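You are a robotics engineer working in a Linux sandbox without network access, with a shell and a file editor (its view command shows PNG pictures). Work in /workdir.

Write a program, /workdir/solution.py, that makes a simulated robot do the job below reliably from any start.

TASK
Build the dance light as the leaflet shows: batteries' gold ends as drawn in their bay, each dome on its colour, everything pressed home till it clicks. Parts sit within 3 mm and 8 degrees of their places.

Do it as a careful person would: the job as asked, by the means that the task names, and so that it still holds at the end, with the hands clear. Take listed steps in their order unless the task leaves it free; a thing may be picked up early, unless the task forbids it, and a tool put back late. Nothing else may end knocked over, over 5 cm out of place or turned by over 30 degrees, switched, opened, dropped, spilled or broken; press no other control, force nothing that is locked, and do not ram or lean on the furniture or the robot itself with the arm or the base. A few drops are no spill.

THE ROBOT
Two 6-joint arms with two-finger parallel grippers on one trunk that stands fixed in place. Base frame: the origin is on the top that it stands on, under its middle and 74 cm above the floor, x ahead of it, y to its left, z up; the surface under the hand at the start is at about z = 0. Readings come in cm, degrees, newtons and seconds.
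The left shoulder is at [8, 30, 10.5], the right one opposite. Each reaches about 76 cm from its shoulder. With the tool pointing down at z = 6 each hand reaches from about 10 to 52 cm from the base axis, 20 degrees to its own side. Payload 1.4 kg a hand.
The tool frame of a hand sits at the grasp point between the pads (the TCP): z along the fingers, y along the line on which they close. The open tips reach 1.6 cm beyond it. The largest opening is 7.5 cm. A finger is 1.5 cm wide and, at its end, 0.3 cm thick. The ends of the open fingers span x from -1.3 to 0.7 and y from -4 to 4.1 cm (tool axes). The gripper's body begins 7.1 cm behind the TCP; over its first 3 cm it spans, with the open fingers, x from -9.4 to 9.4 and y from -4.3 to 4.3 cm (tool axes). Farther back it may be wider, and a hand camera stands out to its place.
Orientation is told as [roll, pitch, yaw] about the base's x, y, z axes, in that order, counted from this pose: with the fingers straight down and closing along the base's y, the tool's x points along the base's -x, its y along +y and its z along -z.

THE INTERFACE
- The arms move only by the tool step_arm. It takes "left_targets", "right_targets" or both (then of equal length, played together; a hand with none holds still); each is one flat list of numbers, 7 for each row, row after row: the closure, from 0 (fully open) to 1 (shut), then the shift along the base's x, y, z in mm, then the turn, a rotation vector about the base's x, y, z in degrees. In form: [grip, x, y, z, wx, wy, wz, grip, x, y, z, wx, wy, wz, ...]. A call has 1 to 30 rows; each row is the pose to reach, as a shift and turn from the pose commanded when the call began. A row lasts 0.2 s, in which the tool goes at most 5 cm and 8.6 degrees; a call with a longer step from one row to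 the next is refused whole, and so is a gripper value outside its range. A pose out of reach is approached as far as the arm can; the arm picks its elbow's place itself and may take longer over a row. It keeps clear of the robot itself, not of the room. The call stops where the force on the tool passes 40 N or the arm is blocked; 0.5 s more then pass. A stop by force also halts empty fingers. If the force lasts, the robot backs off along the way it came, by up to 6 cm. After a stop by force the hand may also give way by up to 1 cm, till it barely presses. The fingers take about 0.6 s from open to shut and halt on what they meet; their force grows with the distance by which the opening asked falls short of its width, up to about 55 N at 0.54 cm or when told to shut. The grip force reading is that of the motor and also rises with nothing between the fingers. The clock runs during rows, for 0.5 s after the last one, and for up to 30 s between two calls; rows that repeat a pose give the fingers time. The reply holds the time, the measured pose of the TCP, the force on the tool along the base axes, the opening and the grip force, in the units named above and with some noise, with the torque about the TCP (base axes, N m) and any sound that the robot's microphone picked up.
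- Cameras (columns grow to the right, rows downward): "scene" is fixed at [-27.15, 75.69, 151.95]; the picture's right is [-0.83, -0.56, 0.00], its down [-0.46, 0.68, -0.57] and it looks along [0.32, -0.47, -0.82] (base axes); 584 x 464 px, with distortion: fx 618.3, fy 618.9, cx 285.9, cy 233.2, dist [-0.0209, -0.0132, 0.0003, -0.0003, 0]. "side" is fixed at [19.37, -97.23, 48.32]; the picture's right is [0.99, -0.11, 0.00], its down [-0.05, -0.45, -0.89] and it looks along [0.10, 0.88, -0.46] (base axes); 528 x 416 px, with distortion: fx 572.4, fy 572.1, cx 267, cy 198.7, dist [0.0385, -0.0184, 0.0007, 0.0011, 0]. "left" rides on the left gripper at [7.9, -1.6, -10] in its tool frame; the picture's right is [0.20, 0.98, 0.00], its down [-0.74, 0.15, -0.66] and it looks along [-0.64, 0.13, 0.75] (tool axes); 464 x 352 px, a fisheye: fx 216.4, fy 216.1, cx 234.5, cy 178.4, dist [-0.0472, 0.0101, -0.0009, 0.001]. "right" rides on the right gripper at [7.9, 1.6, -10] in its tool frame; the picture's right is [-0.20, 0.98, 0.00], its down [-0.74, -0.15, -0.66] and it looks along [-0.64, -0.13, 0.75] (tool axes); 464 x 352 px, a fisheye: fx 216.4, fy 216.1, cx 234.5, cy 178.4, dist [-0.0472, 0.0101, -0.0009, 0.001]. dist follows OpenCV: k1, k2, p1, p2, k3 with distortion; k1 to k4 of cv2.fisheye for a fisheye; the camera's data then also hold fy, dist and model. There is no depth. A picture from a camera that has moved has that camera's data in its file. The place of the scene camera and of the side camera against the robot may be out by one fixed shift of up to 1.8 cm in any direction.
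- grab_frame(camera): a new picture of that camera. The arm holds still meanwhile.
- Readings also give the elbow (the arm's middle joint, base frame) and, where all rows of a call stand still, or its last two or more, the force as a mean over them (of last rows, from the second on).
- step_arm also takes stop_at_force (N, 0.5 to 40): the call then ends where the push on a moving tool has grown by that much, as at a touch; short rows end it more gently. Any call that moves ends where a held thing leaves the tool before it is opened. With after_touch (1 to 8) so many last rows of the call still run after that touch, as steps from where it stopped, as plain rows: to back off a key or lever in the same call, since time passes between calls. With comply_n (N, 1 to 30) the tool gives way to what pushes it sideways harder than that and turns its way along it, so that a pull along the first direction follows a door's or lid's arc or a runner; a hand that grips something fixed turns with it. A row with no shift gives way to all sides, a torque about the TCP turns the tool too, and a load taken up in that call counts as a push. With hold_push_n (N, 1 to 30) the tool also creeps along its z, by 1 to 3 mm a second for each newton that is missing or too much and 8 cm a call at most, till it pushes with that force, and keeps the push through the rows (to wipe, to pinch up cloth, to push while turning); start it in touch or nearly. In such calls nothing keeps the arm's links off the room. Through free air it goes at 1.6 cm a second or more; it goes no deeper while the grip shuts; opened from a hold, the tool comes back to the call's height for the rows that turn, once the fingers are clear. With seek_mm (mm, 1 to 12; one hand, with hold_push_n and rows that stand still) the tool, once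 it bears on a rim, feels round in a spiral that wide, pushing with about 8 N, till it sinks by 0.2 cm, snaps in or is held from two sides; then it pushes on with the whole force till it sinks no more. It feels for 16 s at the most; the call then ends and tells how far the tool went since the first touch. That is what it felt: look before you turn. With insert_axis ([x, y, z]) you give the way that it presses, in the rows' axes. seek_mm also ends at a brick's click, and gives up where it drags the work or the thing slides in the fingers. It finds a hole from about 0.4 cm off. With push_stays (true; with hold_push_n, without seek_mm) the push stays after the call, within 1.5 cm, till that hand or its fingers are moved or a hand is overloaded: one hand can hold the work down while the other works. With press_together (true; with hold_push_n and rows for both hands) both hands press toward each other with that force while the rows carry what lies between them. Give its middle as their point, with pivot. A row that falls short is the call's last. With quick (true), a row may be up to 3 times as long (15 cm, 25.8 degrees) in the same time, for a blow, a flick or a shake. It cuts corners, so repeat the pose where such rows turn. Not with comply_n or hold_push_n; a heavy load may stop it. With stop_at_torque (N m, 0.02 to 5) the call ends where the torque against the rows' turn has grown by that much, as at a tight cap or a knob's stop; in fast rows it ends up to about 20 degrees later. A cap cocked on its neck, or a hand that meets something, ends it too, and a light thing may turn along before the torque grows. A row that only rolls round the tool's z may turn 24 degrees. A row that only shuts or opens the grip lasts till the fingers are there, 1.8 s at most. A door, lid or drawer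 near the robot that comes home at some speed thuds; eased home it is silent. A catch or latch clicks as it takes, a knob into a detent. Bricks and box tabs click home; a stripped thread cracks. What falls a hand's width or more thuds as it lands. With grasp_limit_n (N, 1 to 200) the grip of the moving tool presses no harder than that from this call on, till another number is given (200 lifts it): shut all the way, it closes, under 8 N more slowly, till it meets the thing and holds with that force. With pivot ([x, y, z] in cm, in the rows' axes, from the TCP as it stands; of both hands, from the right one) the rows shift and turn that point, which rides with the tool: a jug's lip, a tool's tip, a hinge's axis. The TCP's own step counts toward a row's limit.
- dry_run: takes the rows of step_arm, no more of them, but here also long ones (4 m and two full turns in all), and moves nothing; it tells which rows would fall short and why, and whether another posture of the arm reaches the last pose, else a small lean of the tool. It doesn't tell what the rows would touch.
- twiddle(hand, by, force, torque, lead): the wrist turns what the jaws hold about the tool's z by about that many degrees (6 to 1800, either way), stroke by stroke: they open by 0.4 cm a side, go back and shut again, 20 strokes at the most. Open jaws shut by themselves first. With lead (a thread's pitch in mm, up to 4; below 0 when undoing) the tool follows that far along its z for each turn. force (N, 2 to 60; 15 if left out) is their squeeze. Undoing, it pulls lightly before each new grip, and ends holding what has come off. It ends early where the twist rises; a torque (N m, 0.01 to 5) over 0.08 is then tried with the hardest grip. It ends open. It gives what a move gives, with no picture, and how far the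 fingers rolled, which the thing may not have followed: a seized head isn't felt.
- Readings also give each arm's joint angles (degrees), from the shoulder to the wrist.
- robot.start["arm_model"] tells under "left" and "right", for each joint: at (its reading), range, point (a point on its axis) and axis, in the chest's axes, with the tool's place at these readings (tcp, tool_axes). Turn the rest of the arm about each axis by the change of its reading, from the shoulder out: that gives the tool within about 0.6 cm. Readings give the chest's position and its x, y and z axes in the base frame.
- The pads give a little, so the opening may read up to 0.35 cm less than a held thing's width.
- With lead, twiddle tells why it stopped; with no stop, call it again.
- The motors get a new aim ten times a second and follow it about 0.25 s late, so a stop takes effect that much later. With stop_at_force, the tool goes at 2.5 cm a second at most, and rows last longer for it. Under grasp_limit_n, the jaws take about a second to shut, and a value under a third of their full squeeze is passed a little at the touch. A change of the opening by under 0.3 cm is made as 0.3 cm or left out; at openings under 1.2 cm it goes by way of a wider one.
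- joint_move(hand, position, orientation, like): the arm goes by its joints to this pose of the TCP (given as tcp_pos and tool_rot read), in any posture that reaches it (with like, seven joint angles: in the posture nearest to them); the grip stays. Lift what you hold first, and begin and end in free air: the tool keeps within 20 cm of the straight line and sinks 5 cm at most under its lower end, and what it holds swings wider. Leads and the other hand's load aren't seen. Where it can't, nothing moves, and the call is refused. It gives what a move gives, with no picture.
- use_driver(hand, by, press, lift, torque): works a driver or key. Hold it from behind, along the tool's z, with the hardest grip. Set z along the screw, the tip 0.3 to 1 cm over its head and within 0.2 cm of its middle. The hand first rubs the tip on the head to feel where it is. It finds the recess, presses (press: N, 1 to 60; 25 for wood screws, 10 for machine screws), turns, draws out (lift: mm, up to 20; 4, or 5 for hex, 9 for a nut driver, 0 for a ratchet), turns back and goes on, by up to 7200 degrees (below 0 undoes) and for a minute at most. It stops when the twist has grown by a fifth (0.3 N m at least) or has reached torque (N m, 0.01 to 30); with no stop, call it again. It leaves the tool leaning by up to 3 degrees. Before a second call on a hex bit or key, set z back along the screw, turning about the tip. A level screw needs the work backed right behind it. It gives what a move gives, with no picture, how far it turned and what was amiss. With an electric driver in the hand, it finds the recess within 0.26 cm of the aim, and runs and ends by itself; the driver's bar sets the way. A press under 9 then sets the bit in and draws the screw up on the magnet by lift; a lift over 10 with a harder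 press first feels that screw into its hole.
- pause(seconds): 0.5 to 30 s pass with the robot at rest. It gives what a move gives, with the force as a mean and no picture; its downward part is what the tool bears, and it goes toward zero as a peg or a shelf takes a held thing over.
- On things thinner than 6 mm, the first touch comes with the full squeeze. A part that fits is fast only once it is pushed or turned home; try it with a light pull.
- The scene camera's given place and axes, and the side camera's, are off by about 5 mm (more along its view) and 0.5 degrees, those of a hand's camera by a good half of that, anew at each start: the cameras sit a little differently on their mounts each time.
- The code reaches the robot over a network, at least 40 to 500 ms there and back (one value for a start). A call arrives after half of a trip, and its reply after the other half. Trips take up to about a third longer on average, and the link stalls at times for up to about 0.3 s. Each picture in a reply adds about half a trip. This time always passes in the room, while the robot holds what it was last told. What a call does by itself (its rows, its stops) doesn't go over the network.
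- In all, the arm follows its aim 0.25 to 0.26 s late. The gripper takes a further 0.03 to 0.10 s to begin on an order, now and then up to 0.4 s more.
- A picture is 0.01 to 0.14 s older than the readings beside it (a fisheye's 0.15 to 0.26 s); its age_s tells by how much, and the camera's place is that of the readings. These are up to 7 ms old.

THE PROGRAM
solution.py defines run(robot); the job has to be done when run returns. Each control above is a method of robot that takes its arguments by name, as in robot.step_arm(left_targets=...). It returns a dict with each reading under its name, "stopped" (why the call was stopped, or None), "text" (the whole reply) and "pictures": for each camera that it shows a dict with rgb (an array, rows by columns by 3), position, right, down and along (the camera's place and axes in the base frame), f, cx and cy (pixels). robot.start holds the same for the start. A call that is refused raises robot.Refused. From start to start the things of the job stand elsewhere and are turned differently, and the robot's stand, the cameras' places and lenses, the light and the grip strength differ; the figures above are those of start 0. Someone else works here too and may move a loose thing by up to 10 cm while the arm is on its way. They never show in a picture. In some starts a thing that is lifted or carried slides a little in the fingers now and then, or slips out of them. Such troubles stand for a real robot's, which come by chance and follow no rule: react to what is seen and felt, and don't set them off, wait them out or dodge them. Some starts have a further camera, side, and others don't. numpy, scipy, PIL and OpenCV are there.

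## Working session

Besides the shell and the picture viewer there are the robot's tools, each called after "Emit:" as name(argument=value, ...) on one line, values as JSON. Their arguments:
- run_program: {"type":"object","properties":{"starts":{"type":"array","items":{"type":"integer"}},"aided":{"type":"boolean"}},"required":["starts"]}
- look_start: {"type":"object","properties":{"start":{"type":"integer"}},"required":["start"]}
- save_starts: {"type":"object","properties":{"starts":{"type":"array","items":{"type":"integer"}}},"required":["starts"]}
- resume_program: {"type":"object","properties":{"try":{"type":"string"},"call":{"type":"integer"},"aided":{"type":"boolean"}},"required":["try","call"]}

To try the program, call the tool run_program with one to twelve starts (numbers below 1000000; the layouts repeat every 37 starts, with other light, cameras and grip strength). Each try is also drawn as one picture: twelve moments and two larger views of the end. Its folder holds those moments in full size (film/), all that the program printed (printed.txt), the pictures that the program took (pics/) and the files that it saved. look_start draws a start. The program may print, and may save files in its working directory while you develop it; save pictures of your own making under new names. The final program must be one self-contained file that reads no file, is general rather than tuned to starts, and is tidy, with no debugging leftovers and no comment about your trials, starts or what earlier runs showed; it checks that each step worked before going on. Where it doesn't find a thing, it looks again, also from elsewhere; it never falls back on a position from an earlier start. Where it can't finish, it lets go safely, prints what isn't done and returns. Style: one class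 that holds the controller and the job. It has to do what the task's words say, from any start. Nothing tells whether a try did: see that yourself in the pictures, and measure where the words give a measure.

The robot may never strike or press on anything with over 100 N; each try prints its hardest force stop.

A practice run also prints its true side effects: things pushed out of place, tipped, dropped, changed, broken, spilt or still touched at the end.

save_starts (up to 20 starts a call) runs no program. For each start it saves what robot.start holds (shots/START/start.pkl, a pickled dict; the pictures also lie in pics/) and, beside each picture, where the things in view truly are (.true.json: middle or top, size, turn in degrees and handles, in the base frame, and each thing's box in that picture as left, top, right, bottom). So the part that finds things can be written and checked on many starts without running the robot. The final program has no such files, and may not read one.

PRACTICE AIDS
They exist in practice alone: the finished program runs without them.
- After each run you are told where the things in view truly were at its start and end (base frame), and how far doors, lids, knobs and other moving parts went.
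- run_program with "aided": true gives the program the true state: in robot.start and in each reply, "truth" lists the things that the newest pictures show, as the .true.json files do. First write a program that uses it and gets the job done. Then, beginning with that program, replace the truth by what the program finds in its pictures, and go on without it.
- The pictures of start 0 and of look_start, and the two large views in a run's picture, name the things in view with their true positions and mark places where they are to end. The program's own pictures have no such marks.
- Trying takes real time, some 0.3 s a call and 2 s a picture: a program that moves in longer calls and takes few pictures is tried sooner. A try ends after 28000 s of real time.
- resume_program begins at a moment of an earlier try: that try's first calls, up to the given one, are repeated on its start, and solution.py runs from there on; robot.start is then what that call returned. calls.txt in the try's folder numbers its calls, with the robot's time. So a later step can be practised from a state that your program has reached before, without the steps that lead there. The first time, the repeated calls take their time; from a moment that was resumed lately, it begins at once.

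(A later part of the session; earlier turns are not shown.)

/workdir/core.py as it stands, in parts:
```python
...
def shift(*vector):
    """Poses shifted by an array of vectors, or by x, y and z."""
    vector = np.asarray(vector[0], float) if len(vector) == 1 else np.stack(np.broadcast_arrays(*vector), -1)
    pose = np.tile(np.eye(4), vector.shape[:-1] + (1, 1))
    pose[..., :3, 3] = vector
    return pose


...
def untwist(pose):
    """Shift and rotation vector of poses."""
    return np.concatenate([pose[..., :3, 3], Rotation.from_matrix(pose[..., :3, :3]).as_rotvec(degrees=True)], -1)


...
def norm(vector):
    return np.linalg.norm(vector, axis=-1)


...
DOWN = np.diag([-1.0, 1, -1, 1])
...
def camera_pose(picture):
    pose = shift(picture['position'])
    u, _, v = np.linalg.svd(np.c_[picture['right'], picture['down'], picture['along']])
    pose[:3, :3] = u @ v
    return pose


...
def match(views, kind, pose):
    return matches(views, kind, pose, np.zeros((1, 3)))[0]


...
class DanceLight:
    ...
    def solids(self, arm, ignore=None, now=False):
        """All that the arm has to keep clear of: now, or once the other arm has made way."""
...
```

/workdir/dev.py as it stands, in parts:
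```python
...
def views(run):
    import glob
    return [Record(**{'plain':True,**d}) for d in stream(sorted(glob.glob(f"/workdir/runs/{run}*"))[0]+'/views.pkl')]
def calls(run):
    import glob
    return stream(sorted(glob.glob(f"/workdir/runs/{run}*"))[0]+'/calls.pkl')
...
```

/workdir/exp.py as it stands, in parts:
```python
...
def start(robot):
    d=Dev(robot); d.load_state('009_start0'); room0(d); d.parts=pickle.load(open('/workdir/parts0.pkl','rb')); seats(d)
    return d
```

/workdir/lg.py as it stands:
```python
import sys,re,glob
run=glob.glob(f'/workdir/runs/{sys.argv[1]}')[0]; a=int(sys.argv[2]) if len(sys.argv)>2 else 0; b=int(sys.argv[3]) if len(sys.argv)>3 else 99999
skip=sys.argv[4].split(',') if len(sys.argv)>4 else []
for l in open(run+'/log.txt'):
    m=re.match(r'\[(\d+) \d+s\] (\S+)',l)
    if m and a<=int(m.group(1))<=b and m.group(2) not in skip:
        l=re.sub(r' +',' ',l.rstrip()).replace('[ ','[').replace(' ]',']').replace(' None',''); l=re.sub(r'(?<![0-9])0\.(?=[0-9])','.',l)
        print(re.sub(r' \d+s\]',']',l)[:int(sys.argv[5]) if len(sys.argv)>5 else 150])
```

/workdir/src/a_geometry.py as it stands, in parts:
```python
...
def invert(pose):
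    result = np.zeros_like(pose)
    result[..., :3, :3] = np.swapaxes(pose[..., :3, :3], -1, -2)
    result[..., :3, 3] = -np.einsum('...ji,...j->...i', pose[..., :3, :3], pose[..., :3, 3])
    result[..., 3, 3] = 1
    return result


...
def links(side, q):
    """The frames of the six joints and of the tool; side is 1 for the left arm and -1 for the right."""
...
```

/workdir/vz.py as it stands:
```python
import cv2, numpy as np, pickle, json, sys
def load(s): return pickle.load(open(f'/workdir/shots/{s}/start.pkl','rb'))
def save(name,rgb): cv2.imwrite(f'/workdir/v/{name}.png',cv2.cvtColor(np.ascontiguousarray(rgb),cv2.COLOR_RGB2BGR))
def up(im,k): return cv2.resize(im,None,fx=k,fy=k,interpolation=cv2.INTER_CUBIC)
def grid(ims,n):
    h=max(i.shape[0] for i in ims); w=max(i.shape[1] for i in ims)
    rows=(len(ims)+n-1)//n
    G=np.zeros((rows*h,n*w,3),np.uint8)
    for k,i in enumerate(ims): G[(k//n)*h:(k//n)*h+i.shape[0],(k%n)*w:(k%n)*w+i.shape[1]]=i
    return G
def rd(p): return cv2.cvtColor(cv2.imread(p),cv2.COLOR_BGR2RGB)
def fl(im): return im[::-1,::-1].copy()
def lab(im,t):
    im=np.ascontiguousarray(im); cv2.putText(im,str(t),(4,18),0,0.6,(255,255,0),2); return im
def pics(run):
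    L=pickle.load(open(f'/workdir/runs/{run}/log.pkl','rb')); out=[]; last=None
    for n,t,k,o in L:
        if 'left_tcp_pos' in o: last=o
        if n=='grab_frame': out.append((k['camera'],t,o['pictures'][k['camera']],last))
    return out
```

```bash
cd /workdir; sed -n 150,231p src/a_geometry.py; python3 - <<'EOF'
import pickle,numpy as np
from dev import *
for s in range(37):
    st=pickle.load(open(f'shots/{s}/start.pkl','rb'))
    o=[]
    for n,side in(('left',1),('right',-1)):
        p=st['pictures'][n]; q=np.delete(st[n+'_joint angles'],2)
        seat=invert(links(side,q)[6])@camera_pose(p)
        o.append(f"{p['rgb'].shape[:2]} f{p['f']:.0f} {p.get('model')} {np.round(seat[:3,3],1)} {np.round(seat[:3,2],2)}")
    print(s,*o[:1],o[1][-35:], [round(x,3) for x in p['dist']][:2])
EOF
```

```text
def solve_joints(side, tool):
    """Joint angles that bring the tool to the given poses; nan where the arm is too short."""
    wrist = (tool @ [-TCP[0], 0, -TCP[1], 1])[..., :3] - [6, 30 * side, 10.5]
    azimuth = heading(wrist)
    hand = turn(2, -azimuth) @ tool @ turn(1, -90)
    pitch = np.arctan2(-hand[..., 2, 0], hand[..., 0, 0])
    out = np.hypot(wrist[..., 0], wrist[..., 1]) - 2 - WRIST * np.cos(pitch)
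    up = wrist[..., 2] + WRIST * np.sin(pitch)
    a, b, d = UPPER_ARM, np.hypot(*FOREARM), np.hypot(out, up)
    with np.errstate(invalid='ignore'):
        shoulder = np.degrees(np.arctan2(out, up) - np.arccos((a * a + d * d - b * b) / (2 * a * d)))
        elbow = 180 + np.degrees(np.arctan2(FOREARM[1], FOREARM[0]) - np.arccos((a * a + b * b - d * d) / (2 * a * b)))
    return np.stack([-side * azimuth, shoulder, elbow, wrap(np.degrees(pitch) - shoulder - elbow + 90),
                     90 + side * np.degrees(np.arcsin(np.clip(hand[..., 1, 0], -1, 1))),
                     -side * np.degrees(np.arctan2(-hand[..., 1, 2], hand[..., 1, 1]))], -1)


def droop(side, q):
    """How far the arm's own weight turns each link beyond its motor."""
    frames = links(side, q)
    points, axes = joint_axes(side, frames)
    centres = [(points[..., k, :] + points[..., k + 1, :]) / 2 for k in (1, 2, 3)]
    centres += [points[..., 4, :], (frames[6] @ [-TCP[0], 0, -10, 1])[..., :3]]
    torque = np.zeros(np.shape(q))
    for k, (centre, mass) in enumerate(zip(centres, LINK_MASSES)):
        moment = (np.cross((centre[..., None, :] - points) / 100, -9.81 * mass * Z) * axes).sum(-1)
        torque[..., :k + 2] += moment[..., :k + 2]
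    return 0.07 * torque + np.array([0, 0, 0, 0.12, 0.15, 0]) * np.tanh(torque / 0.1)


def wind_up(side, q, point, force):
    """How far the joints' commands have to lie beyond a posture for the hand to bear down on a point."""
    pivots, axes = joint_axes(side, links(side, q))
    return np.degrees(np.cross(axes, (point - pivots) / 100) @ (-force * Z) / STIFFNESS)


def joint_margin(q):
    """How far postures are from the joints' ends and from the stretched elbow; -99 if out of reach."""
    low, high = LIMITS.T + [[0, 0, 18, 0, 12, 0], [0, 0, -3, 0, -12, 0]]
    return np.nan_to_num(np.minimum(q - low, high - q).min(-1), nan=-99)


# ---------------------------------------------------------------- cameras

def project(view, points):
    """Pixels of points given in the base frame."""
    local = (np.asarray(points) - view.pose[:3, 3]) @ view.pose[:3, :3]
    radius = np.hypot(local[..., 0], local[..., 1]) + 1e-12
    angle = np.arctan2(radius, local[..., 2])
    scale = angle * np.polyval(view.lens, angle * angle) / radius
    return local[..., :2] * scale[..., None] * view.focal + view.centre


def rays(view, pixels):
    """Unit rays of pixels, in the base frame."""
    plane = (np.asarray(pixels, float) - view.centre) / view.focal
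    radius = norm(plane) + 1e-12
    angle = radius
    for _ in range(6):
        angle = radius / np.polyval(view.lens, angle * angle)
    local = np.concatenate([plane * (np.sin(angle) / radius)[..., None], np.cos(angle)[..., None]], -1)
    return local @ view.pose[:3, :3].T


def on_level(view, pixels, height):
    """Where the pixels' rays meet a level plane."""
    ray = rays(view, pixels)
    return view.pose[:3, 3] + ray * ((height - view.pose[2, 3]) / np.minimum(ray[..., 2], -1e-3))[..., None]


def sample(image, pixels):
    """The image's values at pixels that need not be whole."""
    pixels = np.asarray(pixels, np.float32)
    grid = pixels.reshape(-1, pixels.shape[-2] if pixels.ndim > 2 else 1, 2)
    values = cv2.remap(image, grid, None, cv2.INTER_LINEAR, borderMode=cv2.BORDER_CONSTANT)
    return values.reshape(pixels.shape[:-1] + image.shape[2:])


def moved(view, pose):
    """The same picture with its camera put at another pose."""
    return Record(**{**vars(view), 'pose': pose})
0 (352, 464) f216 fisheye [  7.8  -1.6 -10. ] [-0.64  0.13  0.75]  7.8  1.6 -9.9] [-0.64 -0.13  0.75] [np.float64(-0.047), np.float64(0.01)]
1 (352, 464) f216 fisheye [  7.9  -1.6 -10. ] [-0.64  0.13  0.76]  7.9  1.6 -9.9] [-0.64 -0.13  0.76] [np.float64(-0.047), np.float64(0.01)]
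2 (352, 464) f216 fisheye [  7.9  -1.6 -10. ] [-0.64  0.13  0.76] .9   1.6 -10. ] [-0.64 -0.13  0.75] [np.float64(-0.047), np.float64(0.01)]
3 (352, 464) f216 fisheye [  7.8  -1.7 -10. ] [-0.64  0.13  0.75]  7.8  1.6 -9.9] [-0.64 -0.13  0.76] [np.float64(-0.047), np.float64(0.01)]
4 (352, 464) f216 fisheye [  7.9  -1.6 -10. ] [-0.64  0.13  0.76]  7.9  1.6 -9.9] [-0.64 -0.13  0.76] [np.float64(-0.047), np.float64(0.01)]
5 (352, 464) f216 fisheye [  7.8  -1.7 -10. ] [-0.64  0.13  0.75]  7.8  1.6 -9.9] [-0.64 -0.13  0.75] [np.float64(-0.047), np.float64(0.01)]
6 (352, 464) f216 fisheye [  7.9  -1.6 -10. ] [-0.64  0.13  0.75]  7.8  1.6 -9.9] [-0.64 -0.13  0.75] [np.float64(-0.047), np.float64(0.01)]
7 (352, 464) f216 fisheye [  7.9  -1.6 -10. ] [-0.64  0.13  0.75] .8   1.6 -10. ] [-0.65 -0.13  0.75] [np.float64(-0.047), np.float64(0.01)]
8 (352, 464) f216 fisheye [  7.8  -1.6 -10. ] [-0.64  0.13  0.75]  7.8  1.6 -9.9] [-0.64 -0.13  0.75] [np.float64(-0.047), np.float64(0.01)]
9 (352, 464) f216 fisheye [  7.8  -1.6 -10. ] [-0.64  0.13  0.75]  7.8  1.6 -9.9] [-0.64 -0.13  0.75] [np.float64(-0.047), np.float64(0.01)]
10 (352, 464) f216 fisheye [  7.9  -1.6 -10. ] [-0.64  0.13  0.75] .9   1.6 -10. ] [-0.64 -0.13  0.75] [np.float64(-0.047), np.float64(0.01)]
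11 (352, 464) f216 fisheye [  7.8  -1.6 -10. ] [-0.64  0.13  0.75]  7.8  1.7 -9.9] [-0.64 -0.13  0.75] [np.float64(-0.047), np.float64(0.01)]
12 (352, 464) f216 fisheye [  7.9  -1.6 -10. ] [-0.64  0.13  0.75] .9   1.6 -10. ] [-0.64 -0.13  0.75] [np.float64(-0.047), np.float64(0.01)]
13 (352, 464) f216 fisheye [  7.9  -1.6 -10. ] [-0.64  0.13  0.75]  7.9  1.6 -9.9] [-0.64 -0.13  0.75] [np.float64(-0.047), np.float64(0.01)]
14 (352, 464) f216 fisheye [  7.9  -1.6 -10. ] [-0.64  0.13  0.75]  7.9  1.6 -9.9] [-0.64 -0.13  0.75] [np.float64(-0.047), np.float64(0.01)]
15 (352, 464) f216 fisheye [  7.9  -1.7 -10. ] [-0.64  0.13  0.75] .9   1.6 -10. ] [-0.64 -0.13  0.75] [np.float64(-0.047), np.float64(0.01)]
16 (352, 464) f216 fisheye [  7.8  -1.6 -10. ] [-0.64  0.13  0.76]  7.8  1.7 -9.9] [-0.64 -0.13  0.75] [np.float64(-0.047), np.float64(0.01)]
17 (352, 464) f216 fisheye [  7.9  -1.6 -10.1] [-0.64  0.13  0.75]  7.9  1.6 -9.9] [-0.64 -0.13  0.76] [np.float64(-0.047), np.float64(0.01)]
18 (352, 464) f216 fisheye [  7.8  -1.6 -10. ] [-0.64  0.14  0.75]  7.8  1.7 -9.9] [-0.64 -0.13  0.75] [np.float64(-0.047), np.float64(0.01)]
19 (352, 464) f216 fisheye [  7.9  -1.6 -10. ] [-0.64  0.13  0.75]  7.9  1.7 -9.9] [-0.64 -0.13  0.75] [np.float64(-0.047), np.float64(0.01)]
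20 (352, 464) f216 fisheye [  7.8  -1.6 -10. ] [-0.64  0.13  0.76] .9   1.7 -10. ] [-0.64 -0.13  0.75] [np.float64(-0.047), np.float64(0.01)]
21 (352, 464) f216 fisheye [  7.8  -1.7 -10. ] [-0.64  0.13  0.75]  7.8  1.7 -9.9] [-0.64 -0.13  0.75] [np.float64(-0.047), np.float64(0.01)]
22 (352, 464) f216 fisheye [  7.8  -1.6 -10. ] [-0.64  0.13  0.75] .9   1.7 -10. ] [-0.64 -0.13  0.75] [np.float64(-0.047), np.float64(0.01)]
23 (352, 464) f216 fisheye [  7.8  -1.6 -10. ] [-0.64  0.13  0.75]  7.8  1.7 -9.9] [-0.64 -0.13  0.76] [np.float64(-0.047), np.float64(0.01)]
24 (352, 464) f216 fisheye [  7.9  -1.7 -10. ] [-0.64  0.13  0.75]  7.8  1.6 -9.9] [-0.64 -0.13  0.75] [np.float64(-0.047), np.float64(0.01)]
25 (352, 464) f216 fisheye [  7.8  -1.7 -10. ] [-0.64  0.13  0.75]  7.8  1.7 -9.9] [-0.64 -0.13  0.75] [np.float64(-0.047), np.float64(0.01)]
26 (352, 464) f216 fisheye [  7.9  -1.6 -10. ] [-0.64  0.13  0.75] .9   1.6 -10. ] [-0.64 -0.13  0.75] [np.float64(-0.047), np.float64(0.01)]
27 (352, 464) f216 fisheye [  7.9  -1.6 -10. ] [-0.64  0.13  0.75]  7.8  1.7 -9.9] [-0.64 -0.13  0.75] [np.float64(-0.047), np.float64(0.01)]
28 (352, 464) f216 fisheye [  7.9  -1.6 -10. ] [-0.64  0.14  0.75]  7.8  1.6 -9.9] [-0.64 -0.13  0.75] [np.float64(-0.047), np.float64(0.01)]
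29 (352, 464) f216 fisheye [  7.9  -1.6 -10. ] [-0.64  0.13  0.75]  7.8  1.7 -9.9] [-0.64 -0.14  0.75] [np.float64(-0.047), np.float64(0.01)]
30 (352, 464) f216 fisheye [  7.9  -1.6 -10. ] [-0.64  0.13  0.75]  7.9  1.7 -9.9] [-0.64 -0.13  0.75] [np.float64(-0.047), np.float64(0.01)]
31 (352, 464) f216 fisheye [  7.8  -1.6 -10. ] [-0.64  0.13  0.75]  7.9  1.6 -9.9] [-0.64 -0.13  0.75] [np.float64(-0.047), np.float64(0.01)]
32 (352, 464) f216 fisheye [  7.9  -1.6 -10. ] [-0.64  0.13  0.75]  7.9  1.7 -9.9] [-0.64 -0.13  0.75] [np.float64(-0.047), np.float64(0.01)]
33 (352, 464) f216 fisheye [  7.9  -1.6 -10.1] [-0.64  0.13  0.75] .9   1.6 -10. ] [-0.64 -0.13  0.75] [np.float64(-0.047), np.float64(0.01)]
34 (352, 464) f216 fisheye [  7.9  -1.7 -10. ] [-0.64  0.13  0.75]  7.8  1.6 -9.9] [-0.64 -0.13  0.75] [np.float64(-0.047), np.float64(0.01)]
35 (352, 464) f216 fisheye [  7.9  -1.6 -10. ] [-0.64  0.13  0.75]  7.9  1.6 -9.9] [-0.64 -0.13  0.75] [np.float64(-0.047), np.float64(0.01)]
36 (352, 464) f216 fisheye [  7.9  -1.6 -10. ] [-0.64  0.13  0.76]  7.9  1.6 -9.9] [-0.64 -0.13  0.75] [np.float64(-0.047), np.float64(0.01)]
```

```bash
cd /workdir; python3 - <<'EOF'
from dev import *
import vz
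for run in ('027_start26','027_start27','027_start10'):
    C=calls(run)
    for n,name,k,o in C[:22]:
        if name!='grab_frame' : continue
        a='left'
        if k['camera']!=a: continue
        print(run[-2:],n,np.round(o[a+'_joint angles']),o[a+'_ft_force'],o[a+'_torque'])
V=views('027_start26')
from PIL import Image
ims=[v.rgb for v in V[:8]]
Image.fromarray(np.vstack([np.hstack(ims[:3]),np.hstack(ims[3:6])])).save('v/a.png')
EOF
cat src/c_kitvision.py | sed -n 1,182p
```

```text
# ---------------------------------------------------------------- seeing the base

def camera_pose(picture):
    pose = shift(picture['position'])
    u, _, v = np.linalg.svd(np.c_[picture['right'], picture['down'], picture['along']])
    pose[:3, :3] = u @ v
    return pose


def make_view(picture):
    """A picture with its lens told as a polynomial in the ray's angle; `free` marks the pixels that show the room."""
    dist, rgb = picture['dist'], np.ascontiguousarray(picture['rgb'])
    free = np.zeros(rgb.shape[:2], np.uint8)
    free[3:-3, 3:-3] = 1
    if picture['model'] == 'fisheye':
        lens = np.r_[dist[::-1], 1]
        rows, columns = np.indices(free.shape)
        free[np.hypot(columns - free.shape[1] / 2, rows - free.shape[0] / 2) > 0.475 * free.shape[1]] = 0
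    else:
        angle = np.linspace(0.01, 0.6, 40)
        flat = np.tan(angle)
        lens = np.polyfit(angle ** 2, flat * np.polyval([dist[4], dist[1], dist[0], 1], flat ** 2) / angle, 3)
    return Record(rgb=rgb, field=free, free=free, lens=lens, pose=camera_pose(picture), plain=True,
                  focal=np.array([picture['f'], picture['fy']]), centre=np.array([picture['cx'], picture['cy']]))


def blank_out(view, points, grow=3):
    """Marks the outline of the points as hidden."""
    hull = cv2.convexHull(np.round(project(view, points)).astype(np.int32))
    cv2.fillConvexPoly(view.free, hull, 0)
    cv2.polylines(view.free, [hull], True, 0, 2 * grow + 1)


def mask_hand(view, width, grow=3):
    """The picture with the pixels marked that the gripper may hide."""
    masked = Record(**{**vars(view), 'free': view.field.copy()})
    for sign in (1, -1):
        blank_out(masked, apply(view.tool, finger_points(width, sign)), grow)
    blank_out(masked, apply(view.tool, np.stack(combinations((-10, 1), (-4.6, 0, 4.6), (-7, -10)), 1)))
    return masked


def is_free(view, pixels):
    return sample(view.free, pixels) > 0


def colour_masks(view, least=0.5):
    """The pixels that have each of the six colours."""
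    hsv = cv2.cvtColor(cv2.GaussianBlur(view.rgb, (0, 0), 0.8).astype(np.float32) / 255, cv2.COLOR_RGB2HSV)
    hue, saturation, value = np.moveaxis(hsv, -1, 0)
    return {colour: ((hue - low) % 360 < (high - low) % 360) & (value > 0.2) & (view.free > 0)
            & (saturation > {'orange': 0.6, 'yellow': 0.5}.get(colour, least)) for colour, (low, high) in HUES.items()}


def blobs(view, mask, height):
    """Patches of a mask, each with its place on a level plane and the area that it turns to the camera."""
    found = []
    for contour in cv2.findContours(mask.astype(np.uint8), cv2.RETR_EXTERNAL, cv2.CHAIN_APPROX_NONE)[0]:
        hull = cv2.convexHull(contour)
        moments = cv2.moments(hull)
        if moments['m00'] > 6:
            pixel = np.array([moments['m10'], moments['m01']]) / moments['m00']
            place = on_level(view, pixel, height)
            scale = view.focal[0] / norm(place - view.pose[:3, 3])
            found.append(Record(pixel=pixel, place=place, area=moments['m00'] / scale ** 2, hull=hull[:, 0]))
    return found


def find_kit(view, domed):
    """The rough pose of the base from the ring of colours, and the pixels of the discs that were matched."""
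    spots = [[blob for blob in blobs(view, mask, TOP + 1.4 * (colour in domed)) if 2 < blob.area < 22]
             for colour, mask in colour_masks(view).items()]
    best = (3.0, None, None)
    for i, j in zip(*np.triu_indices(6, 1)):
        for a in spots[i]:
            for b in spots[j]:
                span, ideal = b.place - a.place, SOCKETS[j] - SOCKETS[i]
                scale = norm(span) / norm(ideal)
                if not 0.75 < scale < 1.3:
                    continue
                spin = turn(2, heading(span) - heading(ideal))
                places = a.place + scale * apply(spin, SOCKETS - SOCKETS[i])
                matches, score = {}, 0
                for k, candidates in enumerate(spots):
                    misses = [norm((blob.place - places[k])[:2]) for blob in candidates]
                    if misses and min(misses) < 1.5:
                        matches[k] = candidates[int(np.argmin(misses))].pixel
                        score += 1 - 0.3 * min(misses)
                if score > best[0]:
                    best = (score, shift(*places.mean(0)[:2], 0) @ spin @ shift(-HUB[0], 0, 0), matches)
    return best[1:]


def find_edges(image, pixels, normals, reach):
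    """Where along each normal the image falls most steeply, and how steeply."""
    steps = np.arange(-reach - 1, reach + 1.01, 0.25)
    profile = sample(image, pixels[:, None] + steps[:, None] * normals[:, None])
    fall = -4 * gaussian_filter1d(profile, 3, axis=1, order=1, mode='nearest')
    peak = fall[:, 4:-4].argmax(1) + 4
    before, top, after = (fall[np.arange(len(peak)), peak + k] for k in (-1, 0, 1))
    return steps[peak] + 0.25 * np.clip((before - after) / (2 * (before - 2 * top + after) - 1e-9), -1, 1), top


def about_hub(six):
    return shift(HUB) @ twist(six) @ shift(-HUB)


def align_to_spots(view, kit, matches, domed):
    """The camera's pose in the base's own axes that puts the matched colours where they are seen."""
    start = invert(kit) @ view.pose
    points = np.array([SOCKETS[k] + 1.4 * Z * (list(HUES)[k] in domed) for k in matches])
    pixels = np.array(list(matches.values()))

    def misfit(six):
        return np.r_[(project(moved(view, about_hub(six) @ start), points) - pixels).ravel() / 1.5, six[:3], six[3:] / 3]
    return about_hub(least_squares(misfit, np.zeros(6), loss='soft_l1').x) @ start


def fit_discs(view, camera, solids):
    """Refines the camera's pose in the base's own axes on the rims of the coloured discs.

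    Gives the pose and its covariance, or None where too little of the rims is found.
    """
    outward = np.tile(circle(1, 0, 48), (6, 1))
    points = np.repeat(SOCKETS, 48, 0) + DISC_RADIUS * outward
    seen = ~hidden(moved(view, camera), points, solids) & is_free(view, project(moved(view, camera), points))
    points, outward = points[seen], outward[seen]
    if len(points) < 40:
        return None
    rgb = view.rgb.astype(np.float32)
    chroma = rgb.max(2) - rgb.min(2)
    for reach in (6, 3, 2):
        here = moved(view, camera)
        pixels = project(here, points)
        tangent = project(here, points + 0.01 * np.cross(Z, outward)) - pixels
        normals = unit(tangent[:, ::-1] * [1, -1])
        across = 100 * ((project(here, points + 0.01 * outward) - pixels) * normals).sum(1)
        normals *= np.sign(across)[:, None]
        offsets, strength = find_edges(chroma, pixels, normals, reach)
        good = (strength > 8) & (np.abs(across) > 3)
        edges = (pixels + offsets[:, None] * normals)[good]

        def misfit(x):
            rims = project(moved(view, about_hub(x) @ camera), points[good])
            return np.r_[(((rims - edges) * normals[good]).sum(1) + x[6]) / 0.2, x[:3], x[3:6] / 3, x[6]]
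        fit = least_squares(misfit, np.zeros(7), loss='cauchy')
        camera = about_hub(fit.x) @ camera
    fitting = (np.abs(fit.fun[:-7]) < 3).sum()
    if fitting < max(35, 0.55 * (np.abs(across) > 3).sum()):
        return None
    return camera, 4 * np.linalg.inv(fit.jac.T @ fit.jac)[:6, :6]


# ---------------------------------------------------------------- where the hands truly are

# What is unknown about an arm: the zeros of its joints, the place and tilt of its foot, and its camera's seat.
ARM_SPREAD = np.r_[1, 1, 1, 2.5, 2.5, 2.5, 0.7, 0.7, 0.7, 0.7, 0.7, 0.3, 0.3, 0.3, 0.3, 0.3, 0.3]
ARM_NOISE = np.array([0.04, 0.04, 0.04, 0.12, 0.12, 0.12])


def foot(side, errors):
    return shift(6, 30 * side, 0) @ twist(np.r_[errors[6:11], 0]) @ shift(-6, -30 * side, 0)


def true_tool(side, errors, q):
    """Where the tool is at given joint readings."""
    return foot(side, errors) @ links(side, q + errors[:6] + droop(side, q))[6]


def readings_for(side, errors, tool):
    """The joint readings at which the tool is truly at the given poses."""
    q = solve_joints(side, invert(foot(side, errors)) @ tool) - errors[:6]
    return q - droop(side, q)


def kit_pose(three):
    return shift(three[0], three[1], 0) @ turn(2, three[2]) @ shift(-HUB[0], 0, 0)


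def jacobian(function, x, step=1e-3):
    value = function(x)
    return np.stack([(function(x + step * e) - value) / step for e in np.eye(len(x))], 1)Traceback (most recent call last):
  File "<stdin>", line 9, in <module>
KeyError: 'left_joint angles'
```

View /workdir/v/a.png

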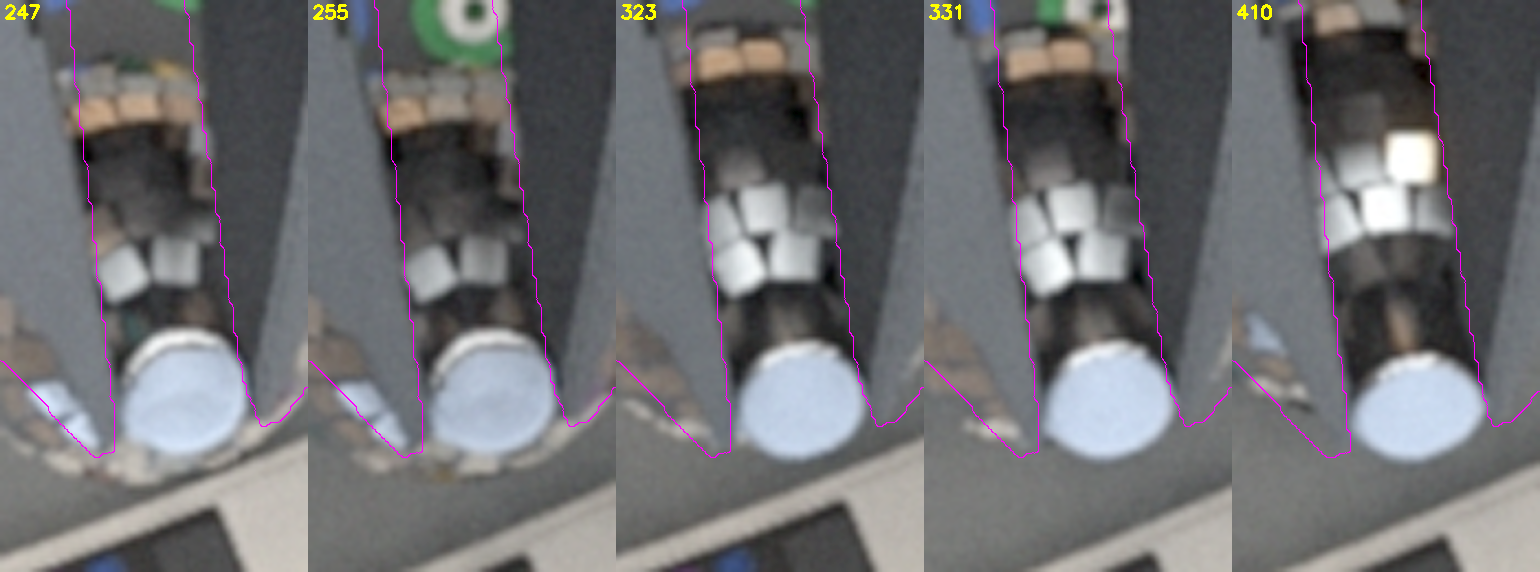

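```bash
cd /workdir; python3 - <<'EOF'
from dev import *
for run in ('027_start26','027_start27','027_start10'):
    C=calls(run)
    print(C[3][3].keys()) if run[-2:]=='26' else 0
    for i,(n,name,k,o) in enumerate(C[:22]):
        if name!='grab_frame' : continue
        a='left'
        if k['camera']!=a: continue
        p=C[i-1][3]
        print(run[-2:],n,np.round(np.delete(p[a+'_joint angles'],2)),p[a+'_ft_force'],p[a+'_torque'],np.array(o[a+'_tcp_pos'])-p[a+'_tcp_pos'])
V=views('027_start26')
from PIL import Image
ims=[v.rgb for v in V[:8]]
Image.fromarray(np.vstack([np.hstack(ims[:3]),np.hstack(ims[3:6])])).save('v/a.png')
EOF
```

```text
dict_keys(['stopped', 'text', 'taken'])Traceback (most recent call last):
  File "<stdin>", line 10, in <module>
KeyError: 'left_tcp_pos'
```

View /workdir/v/a.png

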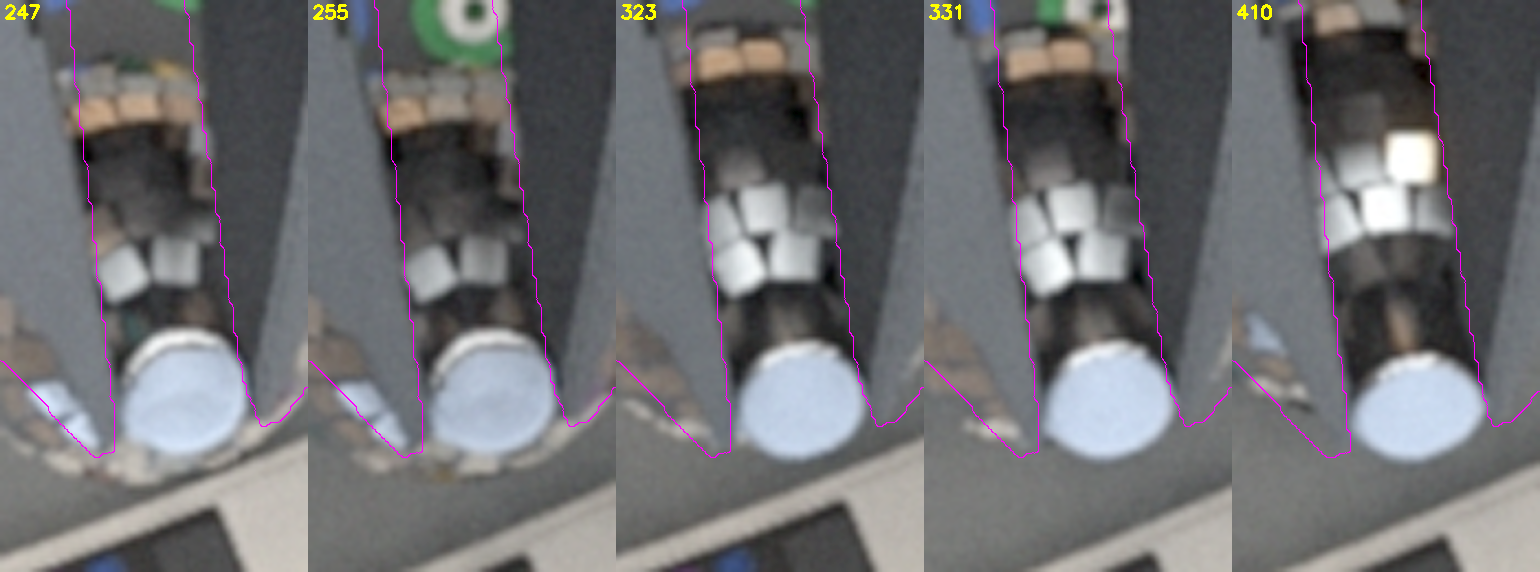

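```bash
cd /workdir; python3 - <<'EOF'
from dev import *
for run in ('027_start26','027_start27','027_start10'):
    C=calls(run)
    for i,(n,name,k,o) in enumerate(C[:22]):
        if name!='grab_frame' : continue
        a='left'
        if k['camera']!=a: continue
        p=C[i-1][3]
        print(run[-2:],n,np.round(np.delete(p[a+'_joint angles'],2)),p[a+'_ft_force'],p[a+'_torque'], p['time'])
print(C[3][3])
V=views('027_start26')
from PIL import Image
ims=[v.rgb for v in V[:8]]
Image.fromarray(np.vstack([np.hstack(ims[:3]),np.hstack(ims[3:6])])).save('v/a.png')
EOF
python3 lg.py 027_start27 0 40 stock 170 | head -24; sed -n 95,150p src/a_geometry.py
```

```text
26 4 [ 23.   2. 102.  62.  61.  36.] [0.4, 1.1, 0.7] [0.02, 0.0, 0.01] 7.4
26 6 [61. 11. 91. 78. 97. 25.] [-0.5, -0.1, 1.7] [-0.01, -0.02, -0.04] 10.8
26 8 [ 80. -30. 120.  66. 107.  14.] [0.0, -0.7, 1.3] [-0.01, 0.04, 0.01] 13.1
26 11 [ 83. -58. 136.  57.  94. -59.] [1.6, -0.3, 1.5] [0.06, -0.01, -0.07] 17.6
26 13 [  41.  -53.  135.   64.   62. -108.] [-0.3, 0.1, -1.8] [-0.06, 0.0, 0.06] 19.4
26 15 [ 70.  -6.  97.  80.  85. -81.] [-0.8, 1.7, -2.4] [-0.09, 0.02, 0.02] 21.7
26 17 [ 26. -44. 132.  74.  71.  92.] [0.1, -0.9, 1.2] [0.05, 0.05, 0.0] 37.4
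27 4 [ 24.   2. 102.  62.  61.  37.] [1.0, 1.0, 1.7] [0.06, 0.01, -0.01] 7.3
27 6 [ 35. -39. 124.  68.  75.  -4.] [0.6, 0.2, 0.7] [-0.07, -0.01, 0.0] 10.7
27 8 [ 76. -17. 112.  78. 108.   1.] [0.3, 1.9, -2.2] [-0.03, -0.02, -0.03] 13.2
27 10 [ 59. -48. 130.  69.  83. -72.] [0.6, -1.0, 1.0] [0.02, 0.04, 0.05] 16.1
27 12 [ 25. -29. 120.  81.  56. -97.] [-0.5, -0.7, -2.4] [0.08, -0.05, 0.01] 18.0
27 14 [104. -44. 132.  77. 111. -91.] [2.1, -0.5, -0.1] [-0.01, 0.02, -0.03] 21.7
27 18 [ 24. -34. 127.  78.  68.  98.] [1.1, 0.5, 1.5] [0.03, 0.03, -0.02] 31.7
27 20 [ 81. -54. 133.  79. 118. 102.] [1.2, 0.1, 0.1] [-0.03, 0.05, -0.04] 34.7
10 4 [ 23.   2. 102.  62.  61.  36.] [-1.2, 0.9, 0.5] [0.0, -0.03, 0.0] 7.1
10 6 [ 76.   8.  91.  60. 102. -12.] [-0.7, 2.0, -1.2] [0.03, 0.03, -0.03] 11.2
10 8 [ 53.  28.  61.  81.  69. -18.] [-3.1, 2.9, -2.1] [0.0, -0.06, 0.01] 13.4
10 10 [ 56.  12.  92.  55.  57. -69.] [1.1, -0.9, 1.4] [0.05, -0.02, 0.04] 16.4
10 13 [ 62. -18. 124.  36.  72. -88.] [1.2, -0.8, 1.7] [0.07, 0.02, -0.03] 20.1
10 15 [  77.   27.   68.   82.   85. -101.] [-1.0, 3.8, -1.6] [-0.04, 0.04, 0.04] 22.9
10 18 [ 69.  18.  81.  75. 108.  93.] [0.5, -0.8, 1.2] [0.0, 0.01, -0.05] 31.4
10 21 [ 35.  -1. 118.  50.  50. 105.] [-0.1, -1.8, 2.2] [0.04, -0.03, 0.0] 35.9
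{'stopped': None, 'text': 'taken', 'taken': ''}
[4] kit left [-13.12 10.5 .21 6.72 -.13 167.35] [18.73 10.42 166.57]
[6] kit left [.03 -.11 -.5 -.87 -.46 -.24] [19.6 9.93 167.79]
[8] kit left [.07 .04 .12 .37 -.46 -.15] [19.49 9.85 168.02]
[10] kit left [.3 -.02 -.28 -.98 -.11 -.08] [19.5 9.8 167.31]
[12] kit left [-.53 -.11 .3 1.35 .15 2.13] [20.1 9.81 169.55]
[14] kit left [.28 .54 .17 1.77 .05 -1.99] [19.47 9.48 167.72]
[18] kit left [.28 -.04 -.1 -.3 -.12 -.37] [19.37 9.5 168.02]
[20] kit left [.47 .2 -.1 .53 -1.1 .65] [19.07 9.38 168.81]
[24] kit right [1.4 -1.05 -1.11 .58 -.85 -2.39] [18.32 9.55 168.08]
[26] kit right [-.47 -.63 .99 -.71 .34 -.85] [17.74 9.75 167.93]
[28] kit right [.42 .34 -.11 .44 .41 -.18] [17.78 9.56 168.03]
[30] kit right [-.05 .04 -.09 .05 .23 -.1] [17.72 9.6 168.]
[32] kit right [.08 -.06 .01 -.48 -.02 -.02] [17.68 9.57 167.93]
[34] kit right [-0. .06 -.02 .31 -.49 -0.] [17.65 9.54 167.83]
[36] kit right [-.04 .06 -.03 -.38 -.11 -.01] [17.68 9.55 167.89]
[39] kit right [.07 .04 .03 -.55 .24 -.04] [17.72 9.55 167.99]
    pose[:3, :3] = np.c_[np.cross(y, z), y, z]
    return pose


def between(start, end, shares):
    """Poses on the straight way from start to end."""
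    shares = np.asarray(shares, float)[:, None]
    poses = shift(start[:3, 3] + shares * (end[:3, 3] - start[:3, 3]))
    spin = Rotation.from_matrix(end[:3, :3] @ start[:3, :3].T).as_rotvec()
    poses[:, :3, :3] = Rotation.from_rotvec(shares * spin).as_matrix() @ start[:3, :3]
    return poses


def combinations(*values):
    return [grid.ravel() for grid in np.meshgrid(*values, indexing='ij')]


def circle(radius, height, count):
    angle = np.linspace(0, 2 * np.pi, count, endpoint=False)
    return np.c_[radius * np.cos(angle), radius * np.sin(angle), np.full(count, height)]


# ---------------------------------------------------------------- the arms

LIMITS = np.array([[-148, 173], [-88, 118], [2, 175], [-88, 88], [2, 178], [-118, 118]], float)
UPPER_ARM, FOREARM, WRIST, TCP = 26.4, (24.5, 6.0), 7.4, (4.4, 16.63)
FRICTION = np.array([0.22, 0.55, 0.6, 0.5, 0.42, 0.4])  # how far a joint trails its command
BACKLASH = np.array([0.15, 0.035, 0.0, 0.0, 0.06, 0.04])  # how far a link trails its motor
STIFFNESS = np.array([80, 80, 80, 10, 10, 10])  # N m per radian
MOST_WIND_UP = 19
LINK_MASSES = (1.5, 1.0, 0.45, 0.35, 0.7)
PARKED = np.array([-15, -15, 70, 70, 90, 0], float)
DOWN = np.diag([-1.0, 1, -1, 1])


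def links(side, q):
    """The frames of the six joints and of the tool; side is 1 for the left arm and -1 for the right."""
    q = np.asarray(q, float)
    frames = [shift(6, 30 * side, 10.5) @ turn(2, -side * q[..., 0])]
    for step in (shift(2, 0, 0) @ turn(1, q[..., 1]),
                 shift(0, 0, UPPER_ARM) @ turn(1, q[..., 2] - 90),
                 shift(FOREARM[0], 0, FOREARM[1]) @ turn(1, q[..., 3]),
                 shift(WRIST, 0, 0) @ turn(2, side * (q[..., 4] - 90)),
                 turn(0, -side * q[..., 5]),
                 shift(TCP[1], 0, -TCP[0]) @ turn(1, 90)):
        frames.append(frames[-1] @ step)
    return frames


def joint_axes(side, frames):
    """Points on the joints' axes and their directions."""
    columns = ((2, -side), (1, 1), (1, 1), (1, 1), (2, side), (0, -side))
    return (np.stack([f[..., :3, 3] for f in frames[:6]], -2),
            np.stack([sign * f[..., :3, k] for f, (k, sign) in zip(frames, columns)], -2))
```

```bash
cd /workdir; ls runs/027_start26/pics | head -8; cat runs/027_start26/pics/$(ls runs/027_start26/pics | grep json | sed -n 6p); echo; head -20 runs/027_start26/calls.txt | cut -c1-160
```

```text
000_left.json
000_left.png
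000_right.json
000_right.png
000_scene.json
000_scene.png
000_side.json
000_side.png
{"position": [11.54, 7.97, 22.6], "right": [0.4008, 0.912, 0.087], "down": [0.6139, -0.3379, 0.7134], "along": [0.68, -0.2326, -0.6954], "f": 216.4, "cx": 234.5, "cy": 178.4, "fy": 216.1, "dist": [-0.0472, 0.0101, -0.0009, 0.001], "model": "fisheye", "age_s": 0.21}
1 2.4 s step_arm
2 4.8 s step_arm
3 7.4 s step_arm
4 7.5 s grab_frame
5 10.8 s step_arm
6 10.9 s grab_frame
7 13.1 s step_arm
8 13.2 s grab_frame
9 16.5 s step_arm
10 17.6 s step_arm
11 17.8 s grab_frame
12 19.4 s step_arm
13 19.6 s grab_frame
14 21.7 s step_arm
15 21.8 s grab_frame
16 37.4 s step_arm
17 37.5 s grab_frame
18 41.3 s step_arm
19 42.1 s joint_move
20 45.6 s step_arm
```

View /workdir/v/a.png

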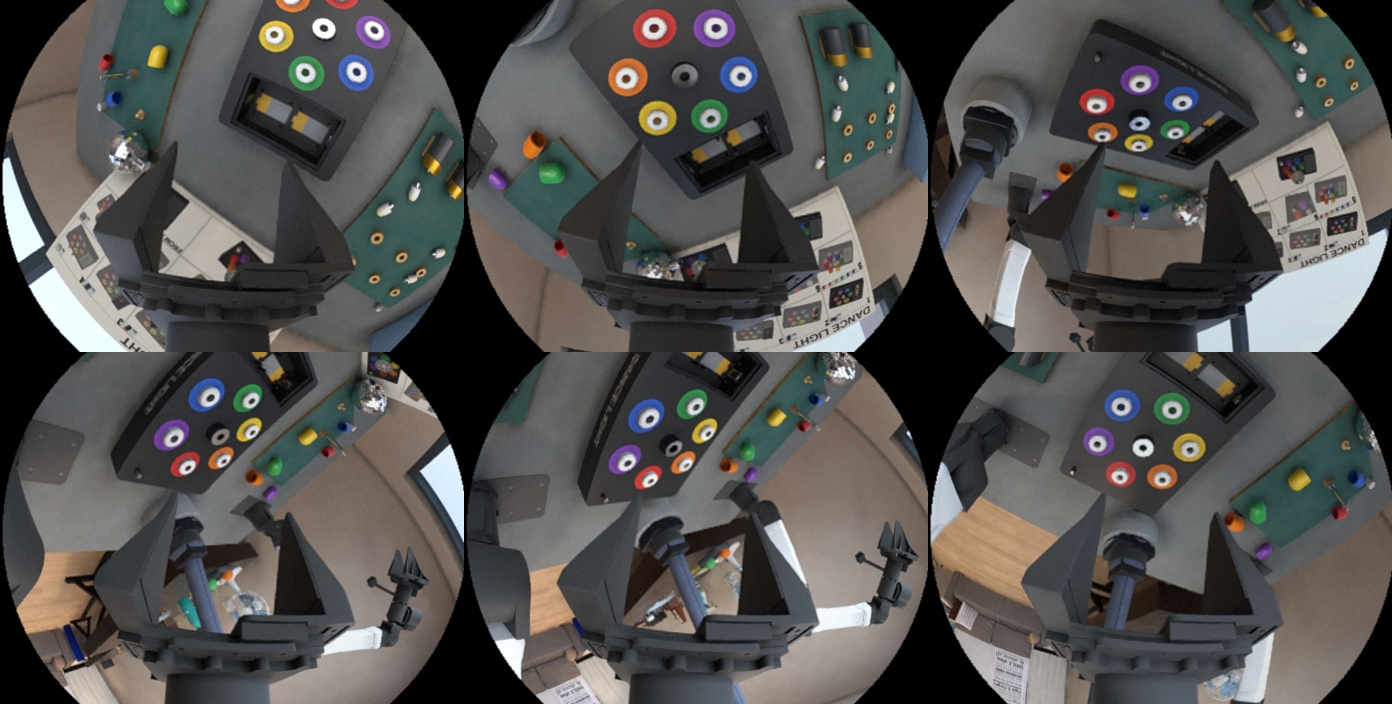

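```bash
cd /workdir; cat > t38.py <<'EOF'
import json,glob,sys,re,numpy as np
for run in sorted(glob.glob('runs/'+sys.argv[1])):
    L=[l.split() for l in open(run+'/calls.txt')]
    t=np.array([float(l[1]) for l in L]); g=np.array([l[3]=='grab_frame' for l in L])
    dt=np.diff(t)[g[1:]]
    ages={a:[json.load(open(f)).get('age_s') for f in sorted(glob.glob(run+f'/pics/*{a}.json'))[1:30]] for a in('left','right')}
    res={a:[] for a in ages}
    try:
      for l in open(run+'/log.txt'):
        m=re.match(r'\[(\d+) \d+s\] kit (\w+) \[([^\]]*)\]',l)
        if m and int(m.group(1))<44: res[m.group(2)].append([float(x) for x in m.group(3).split()])
    except FileNotFoundError: continue
    print(run[5:],'grab dt',np.median(dt).round(2),*[f"{a} age {np.mean(ages[a]):.2f}±{np.std(ages[a]):.2f} res {np.sqrt(np.mean(np.square(res[a][-4:])[:,:3])):.2f}" for a in ages if res[a]])
EOF
python3 t38.py '02[567]*'
```

```text
026_start19 grab dt 0.1 left age 0.24±0.01 res 0.14 right age 0.20±0.01 res 0.07
026_start30 grab dt 0.2 left age 0.19±0.01 res 0.04 right age 0.19±0.01 res 0.07
026_start34 grab dt 0.2 left age 0.18±0.01 res 0.09 right age 0.24±0.01 res 0.04
026_start35 grab dt 0.2 left age 0.23±0.01 res 0.10 right age 0.20±0.01 res 0.08
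026_start5 grab dt 0.2 left age 0.20±0.01 res 0.07 right age 0.18±0.01 res 0.06
026_start7 grab dt 0.3 left age 0.20±0.01 res 0.04 right age 0.18±0.01 res 0.04
027_start10 grab dt 0.1 left age 0.22±0.01 res 0.16 right age 0.23±0.01 res 0.08
027_start2 grab dt 0.2 left age 0.19±0.01 res 0.07 right age 0.18±0.01 res 0.06
027_start26 grab dt 0.1 left age 0.22±0.01 res 0.74 right age 0.21±0.01 res 0.06
027_start27 grab dt 0.1 left age 0.20±0.01 res 0.31 right age 0.20±0.01 res 0.05
027_start34 grab dt 0.2 left age 0.18±0.01 res 0.07 right age 0.24±0.01 res 0.05
027_start7 grab dt 0.3 left age 0.20±0.01 res 0.04 right age 0.17±0.01 res 0.07
```

```bash
cd /workdir; cat > t39.py <<'EOF'
from dev import *
import glob,sys
for run in sys.argv[1:]:
    V=views(run); C=calls(run); out=[]
    F=[f for f in sorted(glob.glob(f'runs/{run}/pics/*.json')) if not f.split('/')[-1].startswith('000')]
    F.sort(key=lambda f:int(f.split('/')[-1].split('_')[0]))
    for v,f in zip(V,F):
        p=json.load(open(f)); side=1 if v.arm=='left' else -1
        o=next(c[3] for c in C[v.call-1::-1] if c[1]!='grab_frame')
        pose=shift(o[v.arm+'_tcp_pos']); pose[:3,:3]=Rotation.from_euler('xyz',o[v.arm+'_tool_rot'],degrees=True).as_matrix()
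        d=untwist(invert(pose@DOWN@v.seat)@camera_pose(p)); out.append((norm(d[:3]),norm(d[3:])))
    out=np.array(out); print(run,len(out),'first',out[:16,0],'pct',np.percentile(out,[50,90,99],axis=0).T.ravel())
EOF
python3 t39.py 027_start26 027_start27 027_start7 027_start2
```

```text
027_start26 145 first [0.03 0.03 0.03 0.04 0.04 0.12 0.03 0.05 0.07 0.11 0.08 0.17 0.17 0.02 0.11 0.04] pct [0.06 0.12 0.24 0.15 0.28 0.44]
027_start27 63 first [0.06 0.02 0.08 0.04 0.11 0.03 0.04 0.1  0.08 0.03 0.06 0.07 0.19 0.12 0.14 0.06] pct [0.06 0.11 0.16 0.11 0.25 0.37]
027_start7 60 first [0.04 0.07 0.05 0.05 0.03 0.08 0.04 0.04 0.04 0.08 0.05 0.1  0.06 0.14 0.18 0.13] pct [0.06 0.11 0.16 0.18 0.26 0.29]
027_start2 92 first [0.03 0.02 0.05 0.04 0.04 0.09 0.09 0.09 0.03 0.1  0.11 0.15 0.18 0.13 0.18 0.03] pct [0.07 0.14 0.2  0.12 0.18 0.32]
```

```bash
cd /workdir; cat > t40.py <<'EOF'
from dev import *
import glob,sys
def snap(run,n=None):
    F=sorted(glob.glob(f'runs/{run}/snap*.pkl'),key=lambda f:int(f.split('snap')[1][:-4]))
    if n is not None: F=[f for f in F if int(f.split('snap')[1][:-4])<=n][-1:]
    return pickle.load(open(F[0],'rb'))
if __name__=='__main__':
  for run in sorted(glob.glob('runs/'+sys.argv[1])):
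    if not glob.glob(run+'/snap*'): continue
    S=snap(run[5:]); print(run[5:],'mats',*S['room'].mats,'|',*[f"{s.pose[:3,3].round()}{s.half.round()}" for s in S['room'].solids[2:]],'wood',len(S['wood']),'open',S['room'].open.mean().round(2))
EOF
python3 t40.py '02[67]*'
```

```text
026_start19 mats [ 30.5 -23.5] [29.25 30.5 ] | [64.  5.  9.][10. 22. 16.] [38. 57.  6.][15. 12.  6.] [79.  0. 30.][10. 90. 30.] wood 10 open 0.47
026_start30 mats [ 35.25 -14.25] [35.5  39.75] | [69. 17.  9.][10. 22. 16.] [35. 63.  6.][11.  9.  6.] [52. 64.  6.][8. 8. 6.] [83.  0. 30.][10. 90. 30.] wood 7 open 0.46
026_start34 mats [ 36. -14.] [36.25 40.  ] | [70. 13.  9.][10. 22. 16.] [38. 63.  6.][8. 9. 6.] [52. 64.  6.][9. 8. 6.] [84.  0. 30.][10. 90. 30.] wood 8 open 0.47
026_start35 mats [ 35.   -13.75] [34.75 40.25] | [69. 10.  9.][10. 22. 16.] [36. 64.  6.][8. 9. 6.] [51. 64.  6.][8. 8. 6.] [83.  0. 30.][10. 90. 30.] wood 7 open 0.48
026_start5 mats [ 35.  -33.5] [34.5  20.25] | [69. -9.  9.][10. 22. 16.] [44. 46.  6.][14. 12.  6.] [83.  0. 30.][10. 90. 30.] wood 8 open 0.5
026_start7 mats [ 34.5  -23.75] [34. 30.] | [68. 11.  9.][10. 22. 16.] [41. 57.  6.][17. 11.  6.] [82.  0. 30.][10. 90. 30.] wood 7 open 0.48
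027_start10 mats [ 34.75 -34.25] [35.   19.75] | [69. -5.  9.][10. 22. 16.] [82.  0. 30.][10. 90. 30.] wood 11 open 0.47
027_start2 mats [ 36.  -23.5] [35.5 30.5] | [70.  4.  9.][10. 22. 16.] [44. 58.  6.][16. 10.  6.] [84.  0. 30.][10. 90. 30.] wood 8 open 0.51
027_start26 mats [ 29.25 -19.  ] [30.25 34.5 ] | [63.  7.  9.][10. 22. 16.] [39. 62.  6.][15. 10.  6.] [78.  0. 30.][10. 90. 30.] wood 9 open 0.43
027_start27 mats [ 30.75 -19.25] [31.5  35.25] | [63.  9.  9.][10. 22. 16.] [40. 60.  6.][16. 12.  6.] [80.  0. 30.][10. 90. 30.] wood 11 open 0.44
027_start34 mats [ 36. -14.] [36.25 40.  ] | [70. 13.  9.][10. 22. 16.] [38. 63.  6.][8. 9. 6.] [53. 64.  6.][8. 8. 6.] [84.  0. 30.][10. 90. 30.] wood 8 open 0.47
027_start7 mats [ 34.75 -23.5 ] [34.   30.25] | [68. 11.  9.][10. 22. 16.] [41. 57.  6.][17. 11.  6.] [82.  0. 30.][10. 90. 30.] wood 7 open 0.48
```

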